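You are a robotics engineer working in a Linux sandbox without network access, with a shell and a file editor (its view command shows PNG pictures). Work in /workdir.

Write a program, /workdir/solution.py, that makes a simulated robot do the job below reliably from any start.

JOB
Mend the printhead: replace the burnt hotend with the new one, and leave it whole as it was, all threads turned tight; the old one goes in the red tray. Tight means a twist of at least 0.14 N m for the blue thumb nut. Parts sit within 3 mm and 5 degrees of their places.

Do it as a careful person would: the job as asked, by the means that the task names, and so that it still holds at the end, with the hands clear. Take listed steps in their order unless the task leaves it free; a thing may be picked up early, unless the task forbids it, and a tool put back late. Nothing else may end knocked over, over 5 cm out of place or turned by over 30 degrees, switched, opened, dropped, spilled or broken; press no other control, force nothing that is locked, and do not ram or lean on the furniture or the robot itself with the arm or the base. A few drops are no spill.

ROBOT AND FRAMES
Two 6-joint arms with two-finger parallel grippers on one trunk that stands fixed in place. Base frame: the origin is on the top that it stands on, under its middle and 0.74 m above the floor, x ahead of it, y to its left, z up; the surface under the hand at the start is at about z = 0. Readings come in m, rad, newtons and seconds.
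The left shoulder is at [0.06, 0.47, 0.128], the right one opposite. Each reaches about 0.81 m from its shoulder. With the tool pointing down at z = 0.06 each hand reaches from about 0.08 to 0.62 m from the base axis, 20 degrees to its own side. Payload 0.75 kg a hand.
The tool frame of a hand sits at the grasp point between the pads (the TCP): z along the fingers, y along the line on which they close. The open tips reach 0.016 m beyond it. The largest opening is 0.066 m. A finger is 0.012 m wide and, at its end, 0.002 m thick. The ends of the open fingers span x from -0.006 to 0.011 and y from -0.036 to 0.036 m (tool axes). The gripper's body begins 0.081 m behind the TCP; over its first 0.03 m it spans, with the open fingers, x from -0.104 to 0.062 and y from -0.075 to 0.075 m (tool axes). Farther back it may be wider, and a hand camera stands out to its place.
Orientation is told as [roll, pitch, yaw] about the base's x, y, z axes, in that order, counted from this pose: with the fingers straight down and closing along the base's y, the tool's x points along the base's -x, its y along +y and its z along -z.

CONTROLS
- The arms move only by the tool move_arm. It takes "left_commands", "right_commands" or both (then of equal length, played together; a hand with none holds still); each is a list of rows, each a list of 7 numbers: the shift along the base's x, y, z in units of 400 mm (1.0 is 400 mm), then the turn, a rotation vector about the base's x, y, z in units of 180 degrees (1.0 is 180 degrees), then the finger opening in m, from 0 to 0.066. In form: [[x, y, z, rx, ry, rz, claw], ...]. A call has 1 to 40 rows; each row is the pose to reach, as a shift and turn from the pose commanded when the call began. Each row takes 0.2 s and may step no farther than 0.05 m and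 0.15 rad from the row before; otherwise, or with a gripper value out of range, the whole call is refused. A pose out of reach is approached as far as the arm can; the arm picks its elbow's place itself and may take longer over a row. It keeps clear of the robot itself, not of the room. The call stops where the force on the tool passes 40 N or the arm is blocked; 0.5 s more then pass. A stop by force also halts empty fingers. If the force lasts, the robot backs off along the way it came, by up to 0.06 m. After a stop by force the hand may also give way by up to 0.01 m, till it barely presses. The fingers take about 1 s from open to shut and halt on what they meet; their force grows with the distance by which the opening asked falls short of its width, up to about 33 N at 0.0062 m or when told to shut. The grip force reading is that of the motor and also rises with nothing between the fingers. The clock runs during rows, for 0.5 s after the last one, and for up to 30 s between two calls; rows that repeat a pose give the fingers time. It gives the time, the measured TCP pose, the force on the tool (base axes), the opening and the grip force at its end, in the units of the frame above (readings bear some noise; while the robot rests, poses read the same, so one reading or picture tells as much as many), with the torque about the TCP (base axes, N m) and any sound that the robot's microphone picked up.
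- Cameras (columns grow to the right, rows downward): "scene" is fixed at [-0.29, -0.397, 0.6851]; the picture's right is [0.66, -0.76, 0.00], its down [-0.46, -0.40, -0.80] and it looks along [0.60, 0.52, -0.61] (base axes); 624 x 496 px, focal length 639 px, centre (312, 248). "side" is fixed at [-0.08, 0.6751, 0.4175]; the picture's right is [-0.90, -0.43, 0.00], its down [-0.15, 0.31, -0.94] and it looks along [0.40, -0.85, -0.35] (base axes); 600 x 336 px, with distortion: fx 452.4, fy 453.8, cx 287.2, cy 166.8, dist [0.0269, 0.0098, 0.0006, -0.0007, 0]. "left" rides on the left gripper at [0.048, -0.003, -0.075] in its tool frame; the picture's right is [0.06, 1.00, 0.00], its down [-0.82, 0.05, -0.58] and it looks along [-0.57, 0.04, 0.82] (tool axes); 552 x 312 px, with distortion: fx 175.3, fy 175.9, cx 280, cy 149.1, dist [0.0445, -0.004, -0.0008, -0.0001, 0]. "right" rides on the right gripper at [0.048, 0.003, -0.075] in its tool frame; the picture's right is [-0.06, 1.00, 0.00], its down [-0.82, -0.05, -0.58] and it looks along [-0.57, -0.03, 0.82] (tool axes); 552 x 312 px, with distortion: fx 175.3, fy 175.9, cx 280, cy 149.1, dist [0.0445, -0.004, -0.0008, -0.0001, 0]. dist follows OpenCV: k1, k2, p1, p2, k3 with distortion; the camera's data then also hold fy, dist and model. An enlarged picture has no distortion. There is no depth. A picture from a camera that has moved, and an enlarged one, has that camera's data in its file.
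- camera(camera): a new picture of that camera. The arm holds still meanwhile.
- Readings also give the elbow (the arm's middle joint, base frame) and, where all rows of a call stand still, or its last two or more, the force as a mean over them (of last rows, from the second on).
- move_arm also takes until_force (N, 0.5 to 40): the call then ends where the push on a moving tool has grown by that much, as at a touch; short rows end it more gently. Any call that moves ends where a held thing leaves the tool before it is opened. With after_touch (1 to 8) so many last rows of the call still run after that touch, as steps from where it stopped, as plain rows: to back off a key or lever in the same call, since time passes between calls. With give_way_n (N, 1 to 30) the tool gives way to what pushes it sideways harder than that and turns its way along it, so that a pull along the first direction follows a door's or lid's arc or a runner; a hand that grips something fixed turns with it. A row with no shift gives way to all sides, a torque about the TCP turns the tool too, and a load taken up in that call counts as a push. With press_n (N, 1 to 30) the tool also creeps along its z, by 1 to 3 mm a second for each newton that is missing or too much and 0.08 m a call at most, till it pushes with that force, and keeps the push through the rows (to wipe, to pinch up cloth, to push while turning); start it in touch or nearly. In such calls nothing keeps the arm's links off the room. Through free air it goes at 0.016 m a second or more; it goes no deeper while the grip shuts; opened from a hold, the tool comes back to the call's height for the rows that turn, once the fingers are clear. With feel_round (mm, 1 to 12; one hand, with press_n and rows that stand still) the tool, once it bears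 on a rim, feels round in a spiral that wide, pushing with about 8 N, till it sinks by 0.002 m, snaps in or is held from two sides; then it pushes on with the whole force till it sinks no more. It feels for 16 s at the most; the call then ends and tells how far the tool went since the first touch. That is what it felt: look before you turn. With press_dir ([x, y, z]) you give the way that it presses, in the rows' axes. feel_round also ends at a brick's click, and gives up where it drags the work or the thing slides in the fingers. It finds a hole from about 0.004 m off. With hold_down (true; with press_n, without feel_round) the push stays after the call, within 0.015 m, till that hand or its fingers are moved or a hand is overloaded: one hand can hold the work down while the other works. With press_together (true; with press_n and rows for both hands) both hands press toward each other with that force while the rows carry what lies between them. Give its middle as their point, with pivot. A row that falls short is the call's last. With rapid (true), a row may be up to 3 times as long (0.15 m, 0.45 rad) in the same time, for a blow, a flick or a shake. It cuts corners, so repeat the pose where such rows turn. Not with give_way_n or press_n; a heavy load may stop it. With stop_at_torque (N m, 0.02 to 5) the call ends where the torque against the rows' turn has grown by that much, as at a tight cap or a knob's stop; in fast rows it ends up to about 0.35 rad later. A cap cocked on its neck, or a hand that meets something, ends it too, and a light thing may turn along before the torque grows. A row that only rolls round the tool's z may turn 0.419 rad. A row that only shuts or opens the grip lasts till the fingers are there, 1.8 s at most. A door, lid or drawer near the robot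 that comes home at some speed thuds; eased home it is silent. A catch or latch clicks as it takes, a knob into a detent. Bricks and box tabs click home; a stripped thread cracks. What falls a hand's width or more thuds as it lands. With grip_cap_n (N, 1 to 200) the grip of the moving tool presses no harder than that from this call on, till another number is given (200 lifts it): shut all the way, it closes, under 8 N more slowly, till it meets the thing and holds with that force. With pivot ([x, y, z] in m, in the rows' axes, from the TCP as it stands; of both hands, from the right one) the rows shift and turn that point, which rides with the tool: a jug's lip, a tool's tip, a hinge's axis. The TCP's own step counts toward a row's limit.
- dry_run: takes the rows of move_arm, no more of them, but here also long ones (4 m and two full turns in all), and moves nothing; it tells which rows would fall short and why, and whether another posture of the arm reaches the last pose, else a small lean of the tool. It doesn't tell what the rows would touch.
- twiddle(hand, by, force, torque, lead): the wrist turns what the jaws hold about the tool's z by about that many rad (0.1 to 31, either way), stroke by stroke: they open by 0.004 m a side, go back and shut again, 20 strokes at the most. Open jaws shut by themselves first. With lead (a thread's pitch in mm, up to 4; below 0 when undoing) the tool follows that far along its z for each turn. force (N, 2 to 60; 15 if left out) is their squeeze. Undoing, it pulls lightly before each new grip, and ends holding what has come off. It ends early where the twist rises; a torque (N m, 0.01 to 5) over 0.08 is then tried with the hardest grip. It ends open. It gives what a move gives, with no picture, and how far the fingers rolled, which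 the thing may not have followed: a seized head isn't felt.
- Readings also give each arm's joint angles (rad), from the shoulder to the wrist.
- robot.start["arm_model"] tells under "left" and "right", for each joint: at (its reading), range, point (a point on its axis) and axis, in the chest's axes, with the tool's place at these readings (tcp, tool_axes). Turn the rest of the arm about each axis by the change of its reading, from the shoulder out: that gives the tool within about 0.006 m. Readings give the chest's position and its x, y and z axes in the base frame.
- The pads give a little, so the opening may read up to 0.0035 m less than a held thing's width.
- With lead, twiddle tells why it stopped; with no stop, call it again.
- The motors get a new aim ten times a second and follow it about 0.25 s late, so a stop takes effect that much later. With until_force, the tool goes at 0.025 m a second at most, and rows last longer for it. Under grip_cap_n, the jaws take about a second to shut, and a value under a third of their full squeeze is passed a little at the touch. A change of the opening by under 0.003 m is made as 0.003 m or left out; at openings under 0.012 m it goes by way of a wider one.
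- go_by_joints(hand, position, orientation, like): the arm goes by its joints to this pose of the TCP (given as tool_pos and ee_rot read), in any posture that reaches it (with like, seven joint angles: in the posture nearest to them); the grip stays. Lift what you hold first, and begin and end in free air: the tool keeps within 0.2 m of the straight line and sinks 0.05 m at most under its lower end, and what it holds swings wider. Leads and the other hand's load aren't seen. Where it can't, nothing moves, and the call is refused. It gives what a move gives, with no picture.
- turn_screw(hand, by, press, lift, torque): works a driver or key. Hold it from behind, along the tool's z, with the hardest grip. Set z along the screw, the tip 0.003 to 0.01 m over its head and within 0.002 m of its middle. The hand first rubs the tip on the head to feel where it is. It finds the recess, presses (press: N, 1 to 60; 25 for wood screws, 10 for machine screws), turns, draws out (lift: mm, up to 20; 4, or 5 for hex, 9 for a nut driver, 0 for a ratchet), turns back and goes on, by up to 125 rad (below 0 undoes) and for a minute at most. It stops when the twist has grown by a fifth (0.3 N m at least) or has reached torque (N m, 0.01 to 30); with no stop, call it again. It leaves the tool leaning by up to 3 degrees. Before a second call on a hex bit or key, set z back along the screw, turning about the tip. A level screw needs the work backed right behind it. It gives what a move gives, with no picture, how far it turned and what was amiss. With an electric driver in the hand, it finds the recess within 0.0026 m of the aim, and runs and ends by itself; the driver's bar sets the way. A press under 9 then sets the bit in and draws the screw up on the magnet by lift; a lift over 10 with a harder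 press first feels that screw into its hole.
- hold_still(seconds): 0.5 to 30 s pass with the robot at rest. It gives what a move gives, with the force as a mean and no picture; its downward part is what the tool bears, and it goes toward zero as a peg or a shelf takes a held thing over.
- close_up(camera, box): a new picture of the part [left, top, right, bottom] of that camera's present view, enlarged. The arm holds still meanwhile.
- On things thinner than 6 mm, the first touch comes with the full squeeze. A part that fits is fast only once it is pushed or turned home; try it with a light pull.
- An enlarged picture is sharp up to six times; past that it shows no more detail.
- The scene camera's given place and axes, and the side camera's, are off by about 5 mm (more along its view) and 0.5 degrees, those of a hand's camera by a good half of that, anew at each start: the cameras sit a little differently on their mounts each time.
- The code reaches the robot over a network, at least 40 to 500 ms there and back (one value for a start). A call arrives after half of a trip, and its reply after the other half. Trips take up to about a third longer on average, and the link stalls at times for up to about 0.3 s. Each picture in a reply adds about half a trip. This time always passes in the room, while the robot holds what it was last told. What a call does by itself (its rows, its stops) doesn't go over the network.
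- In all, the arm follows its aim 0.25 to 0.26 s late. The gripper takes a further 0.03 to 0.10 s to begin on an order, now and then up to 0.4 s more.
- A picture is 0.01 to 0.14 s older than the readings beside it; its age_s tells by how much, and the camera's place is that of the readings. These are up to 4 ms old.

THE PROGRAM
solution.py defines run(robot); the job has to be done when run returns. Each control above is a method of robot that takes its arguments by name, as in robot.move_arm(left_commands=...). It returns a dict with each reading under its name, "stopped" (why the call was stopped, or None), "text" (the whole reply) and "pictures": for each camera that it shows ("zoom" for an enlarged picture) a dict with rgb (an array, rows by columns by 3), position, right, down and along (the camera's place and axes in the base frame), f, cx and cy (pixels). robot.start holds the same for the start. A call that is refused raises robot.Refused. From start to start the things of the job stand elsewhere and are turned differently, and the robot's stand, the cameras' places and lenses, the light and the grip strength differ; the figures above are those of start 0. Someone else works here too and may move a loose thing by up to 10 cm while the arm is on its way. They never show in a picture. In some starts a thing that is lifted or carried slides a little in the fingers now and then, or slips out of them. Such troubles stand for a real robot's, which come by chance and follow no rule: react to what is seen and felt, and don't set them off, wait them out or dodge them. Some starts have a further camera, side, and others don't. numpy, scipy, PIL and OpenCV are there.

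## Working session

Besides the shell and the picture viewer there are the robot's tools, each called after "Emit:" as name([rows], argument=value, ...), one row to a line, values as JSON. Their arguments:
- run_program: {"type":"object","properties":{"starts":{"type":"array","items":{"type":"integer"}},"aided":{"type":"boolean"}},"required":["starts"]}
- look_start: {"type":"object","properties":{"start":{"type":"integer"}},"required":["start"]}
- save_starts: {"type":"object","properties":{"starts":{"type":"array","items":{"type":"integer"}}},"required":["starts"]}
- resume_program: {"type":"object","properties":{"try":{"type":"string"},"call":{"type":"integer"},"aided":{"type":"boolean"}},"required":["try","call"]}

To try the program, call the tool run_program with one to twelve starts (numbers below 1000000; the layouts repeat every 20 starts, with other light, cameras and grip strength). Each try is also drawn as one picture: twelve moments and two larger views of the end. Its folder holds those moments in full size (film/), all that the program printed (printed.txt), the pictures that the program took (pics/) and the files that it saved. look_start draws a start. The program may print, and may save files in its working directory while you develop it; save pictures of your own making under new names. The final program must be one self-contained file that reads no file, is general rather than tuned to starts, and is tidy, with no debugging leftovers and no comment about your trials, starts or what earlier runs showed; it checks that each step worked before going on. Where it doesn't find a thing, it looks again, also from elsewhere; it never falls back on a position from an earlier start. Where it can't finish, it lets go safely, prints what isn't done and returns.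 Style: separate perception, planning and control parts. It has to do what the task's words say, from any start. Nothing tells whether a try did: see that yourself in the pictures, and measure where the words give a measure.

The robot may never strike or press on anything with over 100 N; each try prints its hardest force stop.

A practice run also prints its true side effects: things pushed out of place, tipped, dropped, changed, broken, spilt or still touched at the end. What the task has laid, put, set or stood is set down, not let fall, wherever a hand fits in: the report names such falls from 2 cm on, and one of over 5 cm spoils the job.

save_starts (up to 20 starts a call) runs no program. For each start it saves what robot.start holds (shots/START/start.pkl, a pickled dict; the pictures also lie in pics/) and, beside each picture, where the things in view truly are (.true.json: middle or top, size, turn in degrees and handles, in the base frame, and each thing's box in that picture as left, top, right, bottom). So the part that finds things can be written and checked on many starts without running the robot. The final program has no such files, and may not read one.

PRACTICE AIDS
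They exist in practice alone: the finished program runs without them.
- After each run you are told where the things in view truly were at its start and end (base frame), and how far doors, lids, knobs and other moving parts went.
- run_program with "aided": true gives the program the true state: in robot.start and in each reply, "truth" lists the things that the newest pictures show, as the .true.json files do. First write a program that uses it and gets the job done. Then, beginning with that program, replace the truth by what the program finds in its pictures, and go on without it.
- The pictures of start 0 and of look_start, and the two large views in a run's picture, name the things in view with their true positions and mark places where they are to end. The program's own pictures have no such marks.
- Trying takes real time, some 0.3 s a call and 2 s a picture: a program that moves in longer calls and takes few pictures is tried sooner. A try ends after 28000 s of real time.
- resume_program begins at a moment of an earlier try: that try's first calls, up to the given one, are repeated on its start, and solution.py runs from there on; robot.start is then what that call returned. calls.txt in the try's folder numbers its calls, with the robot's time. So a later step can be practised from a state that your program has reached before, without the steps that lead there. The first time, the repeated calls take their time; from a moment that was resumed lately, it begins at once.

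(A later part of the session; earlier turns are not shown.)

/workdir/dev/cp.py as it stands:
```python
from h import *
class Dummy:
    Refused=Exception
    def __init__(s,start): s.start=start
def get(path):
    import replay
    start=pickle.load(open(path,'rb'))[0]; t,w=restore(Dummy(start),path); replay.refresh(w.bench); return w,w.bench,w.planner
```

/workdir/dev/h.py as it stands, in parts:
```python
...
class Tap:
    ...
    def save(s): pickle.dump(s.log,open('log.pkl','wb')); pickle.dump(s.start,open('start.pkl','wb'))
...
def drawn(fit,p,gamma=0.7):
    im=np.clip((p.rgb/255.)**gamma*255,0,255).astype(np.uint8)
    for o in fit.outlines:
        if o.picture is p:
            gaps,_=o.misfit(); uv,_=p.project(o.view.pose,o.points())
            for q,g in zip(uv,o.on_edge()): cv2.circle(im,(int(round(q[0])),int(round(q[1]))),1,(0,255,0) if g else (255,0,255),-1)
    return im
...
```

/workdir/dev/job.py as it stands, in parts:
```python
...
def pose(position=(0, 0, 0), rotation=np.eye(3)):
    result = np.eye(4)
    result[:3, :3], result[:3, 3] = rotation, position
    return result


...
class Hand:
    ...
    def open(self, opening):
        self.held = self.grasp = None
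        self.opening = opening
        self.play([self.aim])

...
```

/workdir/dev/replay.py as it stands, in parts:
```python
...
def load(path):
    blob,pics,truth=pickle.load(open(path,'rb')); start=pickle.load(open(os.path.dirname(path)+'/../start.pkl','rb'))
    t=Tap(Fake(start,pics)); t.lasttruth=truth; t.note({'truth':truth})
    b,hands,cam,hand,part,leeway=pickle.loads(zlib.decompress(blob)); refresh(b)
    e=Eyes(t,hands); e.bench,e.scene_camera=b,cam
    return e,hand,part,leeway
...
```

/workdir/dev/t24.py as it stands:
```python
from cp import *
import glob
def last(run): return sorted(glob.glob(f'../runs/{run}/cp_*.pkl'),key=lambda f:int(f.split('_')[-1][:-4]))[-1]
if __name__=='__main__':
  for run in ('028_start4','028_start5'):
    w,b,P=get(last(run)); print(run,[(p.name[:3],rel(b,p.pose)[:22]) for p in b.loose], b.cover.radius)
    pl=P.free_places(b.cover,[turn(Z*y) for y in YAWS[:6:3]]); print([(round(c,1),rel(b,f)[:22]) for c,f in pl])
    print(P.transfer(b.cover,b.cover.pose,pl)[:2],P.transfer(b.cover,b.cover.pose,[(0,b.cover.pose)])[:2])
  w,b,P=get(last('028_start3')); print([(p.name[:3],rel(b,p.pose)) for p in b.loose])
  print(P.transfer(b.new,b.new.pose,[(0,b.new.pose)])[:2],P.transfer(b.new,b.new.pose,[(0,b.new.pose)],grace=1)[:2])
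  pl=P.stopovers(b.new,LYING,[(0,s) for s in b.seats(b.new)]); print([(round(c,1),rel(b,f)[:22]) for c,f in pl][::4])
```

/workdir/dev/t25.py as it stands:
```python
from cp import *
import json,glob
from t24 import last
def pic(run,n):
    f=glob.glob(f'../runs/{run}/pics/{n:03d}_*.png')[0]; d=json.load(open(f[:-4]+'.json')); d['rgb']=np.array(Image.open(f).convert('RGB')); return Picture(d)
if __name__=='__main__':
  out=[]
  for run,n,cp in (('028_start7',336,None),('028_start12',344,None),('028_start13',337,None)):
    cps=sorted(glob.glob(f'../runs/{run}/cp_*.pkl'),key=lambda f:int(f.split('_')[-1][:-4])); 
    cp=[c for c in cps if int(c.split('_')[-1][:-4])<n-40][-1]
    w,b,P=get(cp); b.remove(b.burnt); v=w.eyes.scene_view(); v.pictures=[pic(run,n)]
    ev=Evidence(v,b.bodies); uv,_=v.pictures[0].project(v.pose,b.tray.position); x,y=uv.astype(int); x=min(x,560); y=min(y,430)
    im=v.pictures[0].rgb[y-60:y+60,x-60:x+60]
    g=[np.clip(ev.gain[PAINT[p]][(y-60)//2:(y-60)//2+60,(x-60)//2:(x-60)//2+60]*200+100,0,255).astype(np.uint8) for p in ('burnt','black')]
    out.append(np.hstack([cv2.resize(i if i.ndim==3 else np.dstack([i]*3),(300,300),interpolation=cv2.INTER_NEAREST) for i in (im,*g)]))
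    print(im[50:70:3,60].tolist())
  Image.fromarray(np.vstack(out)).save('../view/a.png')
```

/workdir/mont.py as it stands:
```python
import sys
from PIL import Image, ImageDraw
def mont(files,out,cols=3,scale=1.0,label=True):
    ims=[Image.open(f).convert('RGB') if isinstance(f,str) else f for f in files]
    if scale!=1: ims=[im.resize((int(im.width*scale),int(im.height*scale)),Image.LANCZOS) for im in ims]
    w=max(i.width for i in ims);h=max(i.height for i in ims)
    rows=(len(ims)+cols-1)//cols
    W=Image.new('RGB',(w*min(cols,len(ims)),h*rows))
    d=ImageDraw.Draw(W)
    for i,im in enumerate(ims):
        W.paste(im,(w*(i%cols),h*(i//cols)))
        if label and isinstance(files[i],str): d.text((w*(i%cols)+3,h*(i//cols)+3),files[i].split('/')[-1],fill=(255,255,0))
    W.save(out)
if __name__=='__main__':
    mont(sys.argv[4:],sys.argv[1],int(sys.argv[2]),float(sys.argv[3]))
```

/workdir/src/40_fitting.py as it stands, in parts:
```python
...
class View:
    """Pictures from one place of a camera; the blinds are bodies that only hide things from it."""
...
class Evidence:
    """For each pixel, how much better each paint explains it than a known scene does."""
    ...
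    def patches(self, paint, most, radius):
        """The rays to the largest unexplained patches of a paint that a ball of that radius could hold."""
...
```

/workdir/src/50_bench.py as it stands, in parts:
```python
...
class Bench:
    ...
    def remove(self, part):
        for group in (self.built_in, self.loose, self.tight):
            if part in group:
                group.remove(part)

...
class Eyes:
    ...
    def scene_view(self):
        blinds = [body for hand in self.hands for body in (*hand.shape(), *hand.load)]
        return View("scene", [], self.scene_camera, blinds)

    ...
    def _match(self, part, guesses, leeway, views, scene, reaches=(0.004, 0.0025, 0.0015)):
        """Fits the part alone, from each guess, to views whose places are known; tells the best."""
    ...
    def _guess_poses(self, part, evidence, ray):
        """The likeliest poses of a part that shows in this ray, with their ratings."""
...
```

View /workdir/view/a.png

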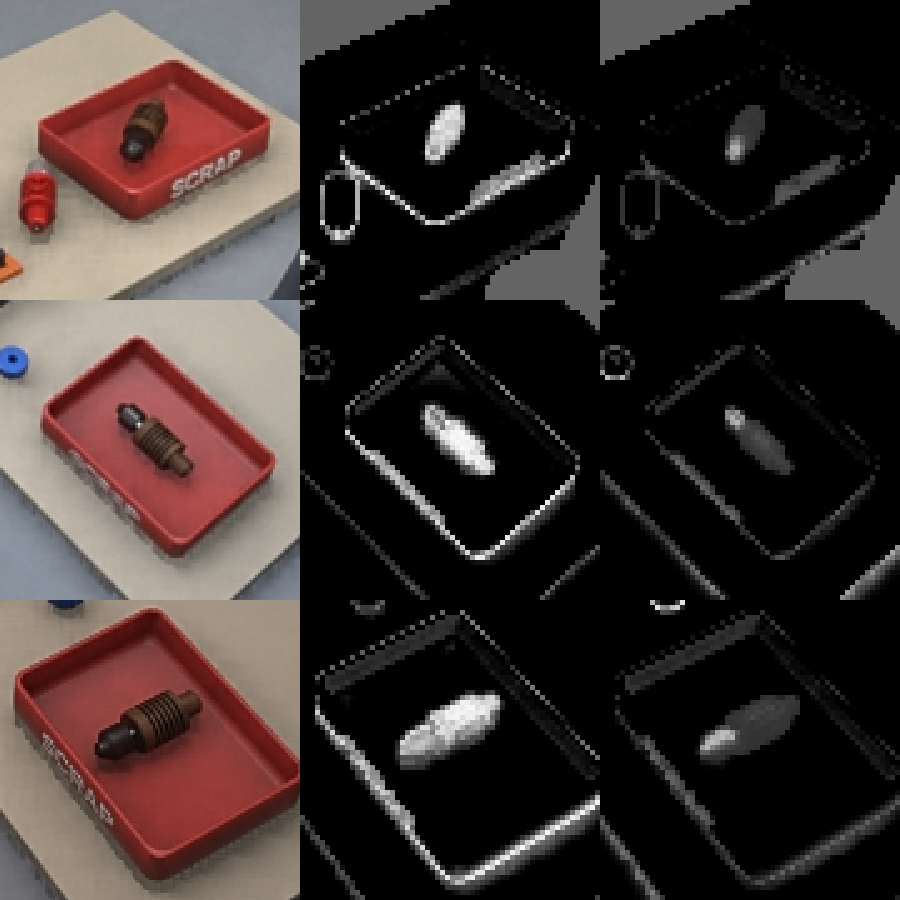

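View /workdir/view/b.png

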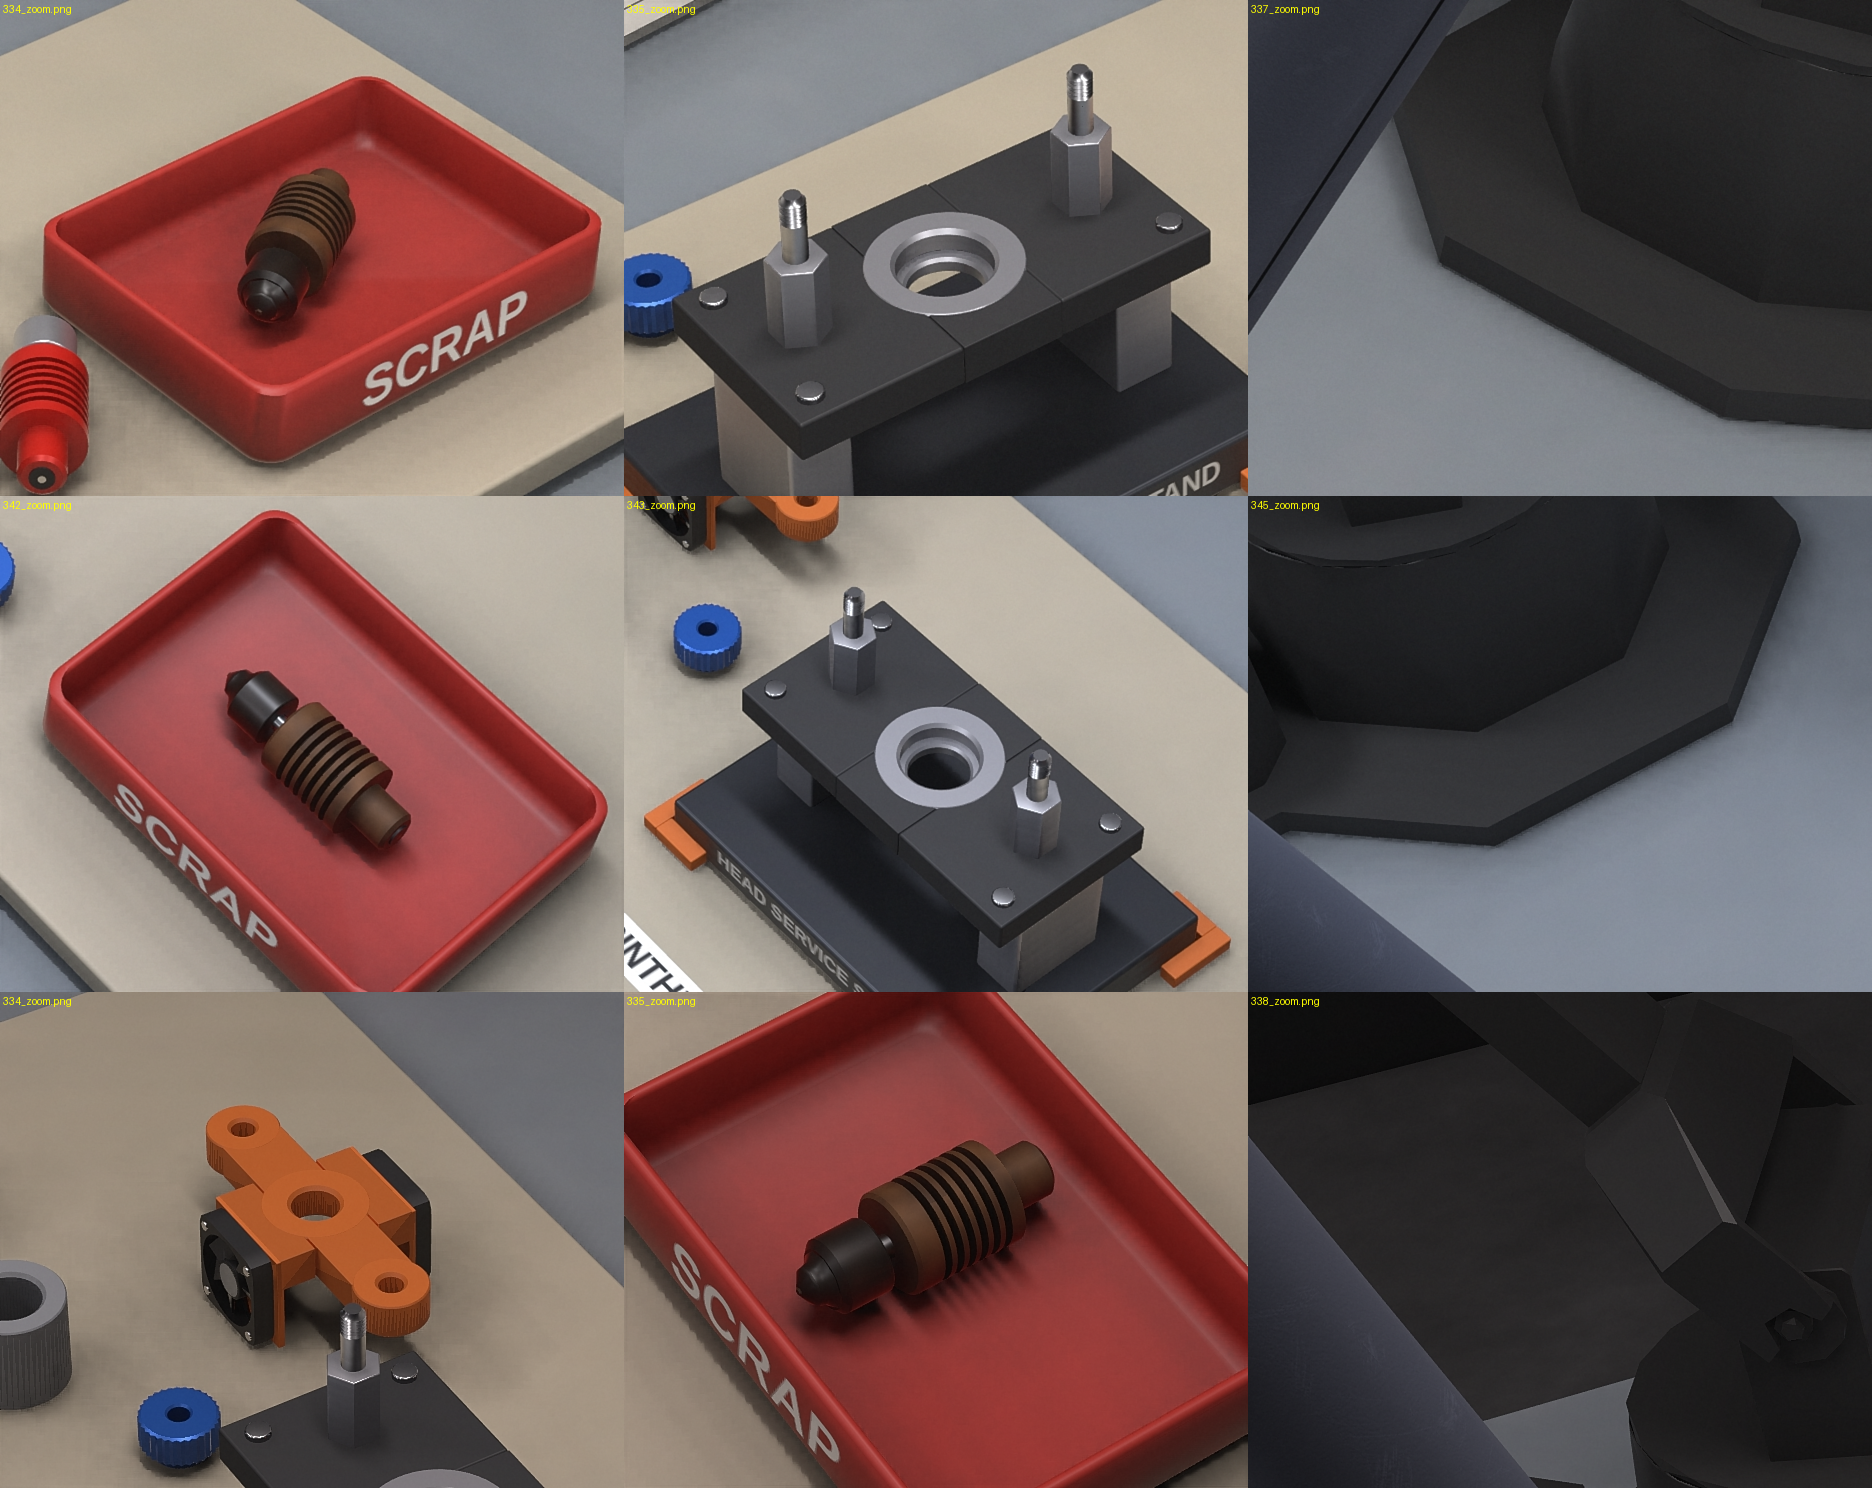

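```bash
cd /workdir/dev; cat > t26.py <<'EOF'
from t25 import *
out=[]
for run,n,z in (('028_start7',336,334),('028_start12',344,342),('028_start13',337,335)):
    cps=sorted(glob.glob(f'../runs/{run}/cp_*.pkl'),key=lambda f:int(f.split('_')[-1][:-4])); 
    cp=[c for c in cps if int(c.split('_')[-1][:-4])<n-40][-1]
    w,b,P=get(cp); b.remove(b.burnt); v=w.eyes.scene_view(); v.pictures=[pic(run,n)]
    ev=Evidence(v,b.bodies); part=b.burnt
    rays=ev.patches('burnt',20,part.radius); groups=[w.eyes._guess_poses(part,ev,r) for r in rays]
    print(run,[(g[0][1][:3,3].round(2).tolist(),round(g[0][0]*1e6)) for g in groups if g])
    g=max(filter(None,groups),key=lambda g:g[0][0])
    close=View('scene',[pic(run,z)],v.pose,v.blinds)
    m=w.eyes._match(part,[f for _,f in g],RESTING,[close],b.bodies,(0.008,0.004,0.002)); print(m[:2],m.pose[:3,3]/MM)
    body=part.at(m.pose); vv=View('scene',close.pictures,close.pose,[*close.blinds,*b.bodies]); f=Fit([vv],[body],{body:RESTING}).run([0.002])
    out.append(drawn(f,close.pictures[0]))
Image.fromarray(np.hstack(out)).save('../view/a.png')
EOF
python3 t26.py
```

```text
028_start7 [([0.1, -0.53, 0.01], 269), ([0.07, -0.38, 0.01], 289), ([0.66, -0.71, 0.01], 266), ([0.27, 0.21, 0.02], 56), ([0.22, -0.13, 0.03], 99), ([0.28, 0.19, 0.02], 91), ([0.46, -0.77, 0.01], 246), ([0.74, -0.72, 0.01], 221), ([0.05, -0.46, 0.01], 255)]
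(0, 0) [  69.5 -382.4   10.9]
028_start12 [([0.05, 0.38, 0.01], 263), ([0.0, 0.53, 0.01], 240), ([-0.11, 0.12, 0.01], 203), ([0.26, -0.19, 0.05], 13), ([0.27, -0.18, 0.03], 261), ([0.33, 0.17, 0.02], 122), ([-0.13, 0.44, 0.01], 191), ([0.35, 0.17, 0.02], 71), ([0.28, -0.03, 0.02], 6), ([0.35, 0.82, 0.01], 168), ([0.26, -0.05, 0.08], 8), ([-0.14, 0.04, 0.01], 186)]
(0, 0) [ 52.  382.7  10.9]
028_start13 [([0.02, 0.72, 0.01], 267), ([0.06, 0.38, 0.01], 265), ([0.12, 0.53, 0.01], 246), ([0.22, -0.18, 0.03], 219), ([-0.09, 0.51, 0.01], 222), ([0.28, 0.14, 0.02], 120), ([-0.16, 0.02, 0.01], 126), ([0.25, -0.31, 0.01], 22), ([-0.09, 0.42, 0.01], 191), ([0.23, -0.02, 0.02], 13), ([0.12, 0.5, 0.01], 211), ([0.24, -0.02, 0.02], 31), ([0.3, 0.16, 0.02], 88), ([0.36, 0.84, 0.01], 180), ([0.4, 0.87, 0.01], 137), ([0.24, 0.8, 0.01], 226)]
(0, 0) [ 18.2 718.3  10.9]
```

View /workdir/view/a.png

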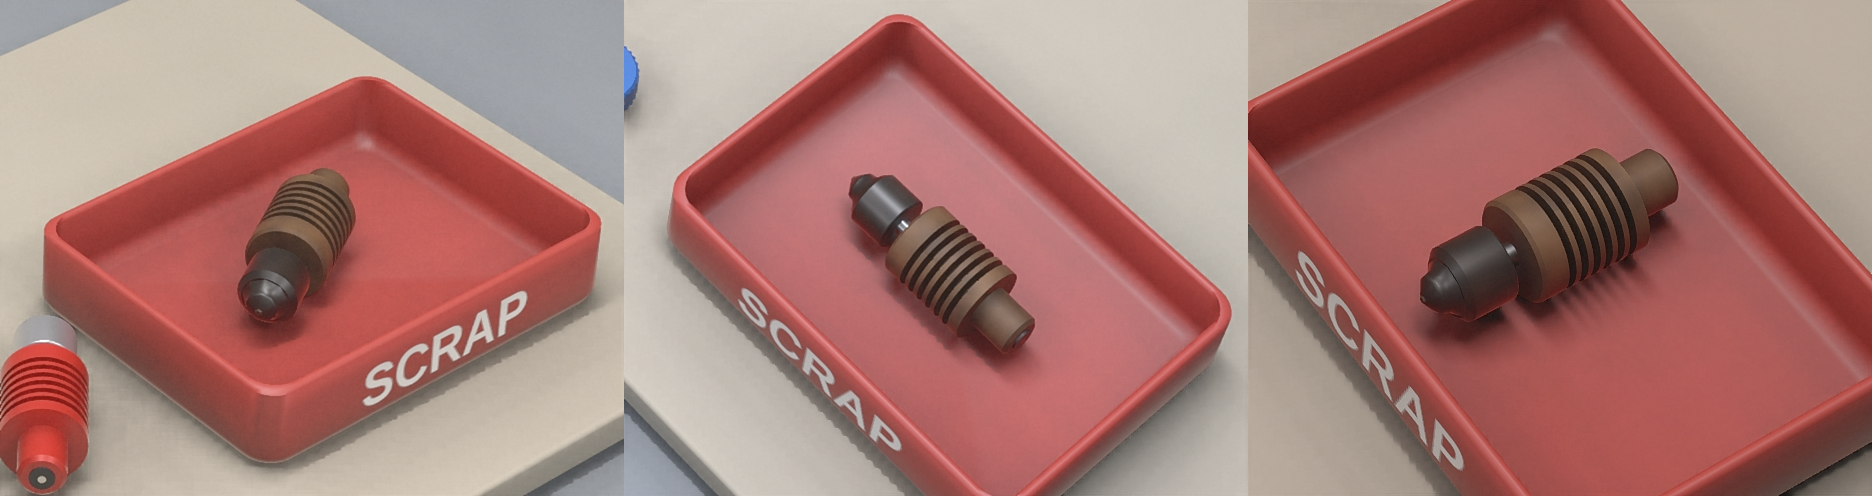

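```bash
cd /workdir; cat dev/ed.py; cat dev/replay.py | head -50; python3 - <<'EOF'
import pickle,numpy as np
for n in range(0,20,3):
    s=pickle.load(open(f'/workdir/shots/{n}/start.pkl','rb')); m=s['arm_model']['left']; print(n,np.round(np.array(m['point'][0])+s['chest position'],3),np.round(np.array(m['point'][1])+s['chest position'],3), s['pictures']['scene']['position'], list(s['pictures']))
EOF
```

```text
import os; os.chdir('/workdir')
import glob
def P(k): return glob.glob(f'/workdir/src/{k}*.py')[0] if k.isdigit() else k
def sub(k,a,b,n=1):
    path=P(k); s=open(path).read(); assert s.count(a)>=1,(path,a); open(path,'w').write(s.replace(a,b) if n==0 else s.replace(a,b,n))
def between(k,a,b,new):
    path=P(k); s=open(path).read(); i=s.index(a); j=s.index(b,i) if b else len(s); open(path,'w').write(s[:i]+new+s[j:])
"""replay.py [-o] looks/NNNN.pkl ... : re-run logged looks with the present code"""
import h; from h import *
class Fake:
    def __init__(s,start,pics):
        s.start=start; s.Refused=Exception
        s.q=[{k:{**v,'rgb':cv2.imdecode(v['rgb'],cv2.IMREAD_COLOR)} for k,v in p.items()} for p in pics]
    def camera(s,**k): return {'pictures':s.q.pop(0)}
    close_up=camera
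def refresh(b):
    b.board.solids,b.stand.solids,b.table.solids=BOARD,STAND,TABLE
    for p,k in zip(b.parts,(TRAY,COVER,NEW_HOTEND,BURNT_HOTEND,NUT,NUT)): p.kind,p.solids=k,k.solids
def load(path):
    blob,pics,truth=pickle.load(open(path,'rb')); start=pickle.load(open(os.path.dirname(path)+'/../start.pkl','rb'))
    t=Tap(Fake(start,pics)); t.lasttruth=truth; t.note({'truth':truth})
    b,hands,cam,hand,part,leeway=pickle.loads(zlib.decompress(blob)); refresh(b)
    e=Eyes(t,hands); e.bench,e.scene_camera=b,cam
    return e,hand,part,leeway
def replay(path,out=None):
    e,hand,part,leeway=load(path); b=e.bench; before=hand.tool; bad=''; t0=time.process_time()
    try: h._look(e,hand,part,leeway)
    except Trouble as x: bad=str(x)
    f=h.LAST[0]
    msg=f"{path.split('runs/')[-1].replace('/looks','')[:-4]} {f.support([b.board,b.stand],f.views[0])} corr {np.linalg.norm((hand.tool-before)[:3,3])/MM:.1f}"
    if part: msg+=f' | {part.name} {[f.support([part],v) for v in f.views]} {rel(b,part.pose)} {true_rel(part.name,(part.position-b.stand.position)/MM)}'
    if out: sheet(f,out)
    return ' '.join(msg.split()).replace('[ ','[')+f' {time.process_time()-t0:.1f}s '+bad,f
if __name__=='__main__':
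    a=sys.argv[1:]; o='-o' in a
    for p in a:
        if p!='-o': print(replay(p,f'/workdir/view/r{os.path.basename(p)[:4]}.jpg' if o else None)[0],flush=True)
0 [0.06 0.47 0.08] [0.06  0.47  0.128] [-0.29   -0.397   0.6851] ['scene', 'right', 'left', 'side']
3 [0.06 0.47 0.08] [0.06  0.47  0.128] [-0.2241  0.3498  0.7788] ['scene', 'right', 'left', 'side']
6 [0.06 0.47 0.08] [0.06  0.47  0.128] [-0.1863 -0.2935  0.8165] ['scene', 'right', 'left', 'side']
9 [0.06 0.47 0.08] [0.06  0.47  0.128] [-0.0224 -0.3952  0.8588] ['scene', 'right', 'left', 'side']
12 [0.06 0.47 0.08] [0.06  0.47  0.128] [-0.1394 -0.4168  0.8191] ['scene', 'right', 'left', 'side']
15 [0.06 0.47 0.08] [0.06  0.47  0.128] [-0.2247  0.5437  0.5934] ['scene', 'right', 'left', 'side']
18 [0.06 0.47 0.08] [0.06  0.47  0.128] [-0.0992  0.5155  0.7302] ['scene', 'right', 'left', 'side']
```

```bash
cd /workdir; python3 mont.py view/b.png 3 1 runs/028_start7/pics/336_scene.png runs/028_start12/pics/344_scene.png runs/028_start13/pics/337_scene.png
```

```text
(no output)
```

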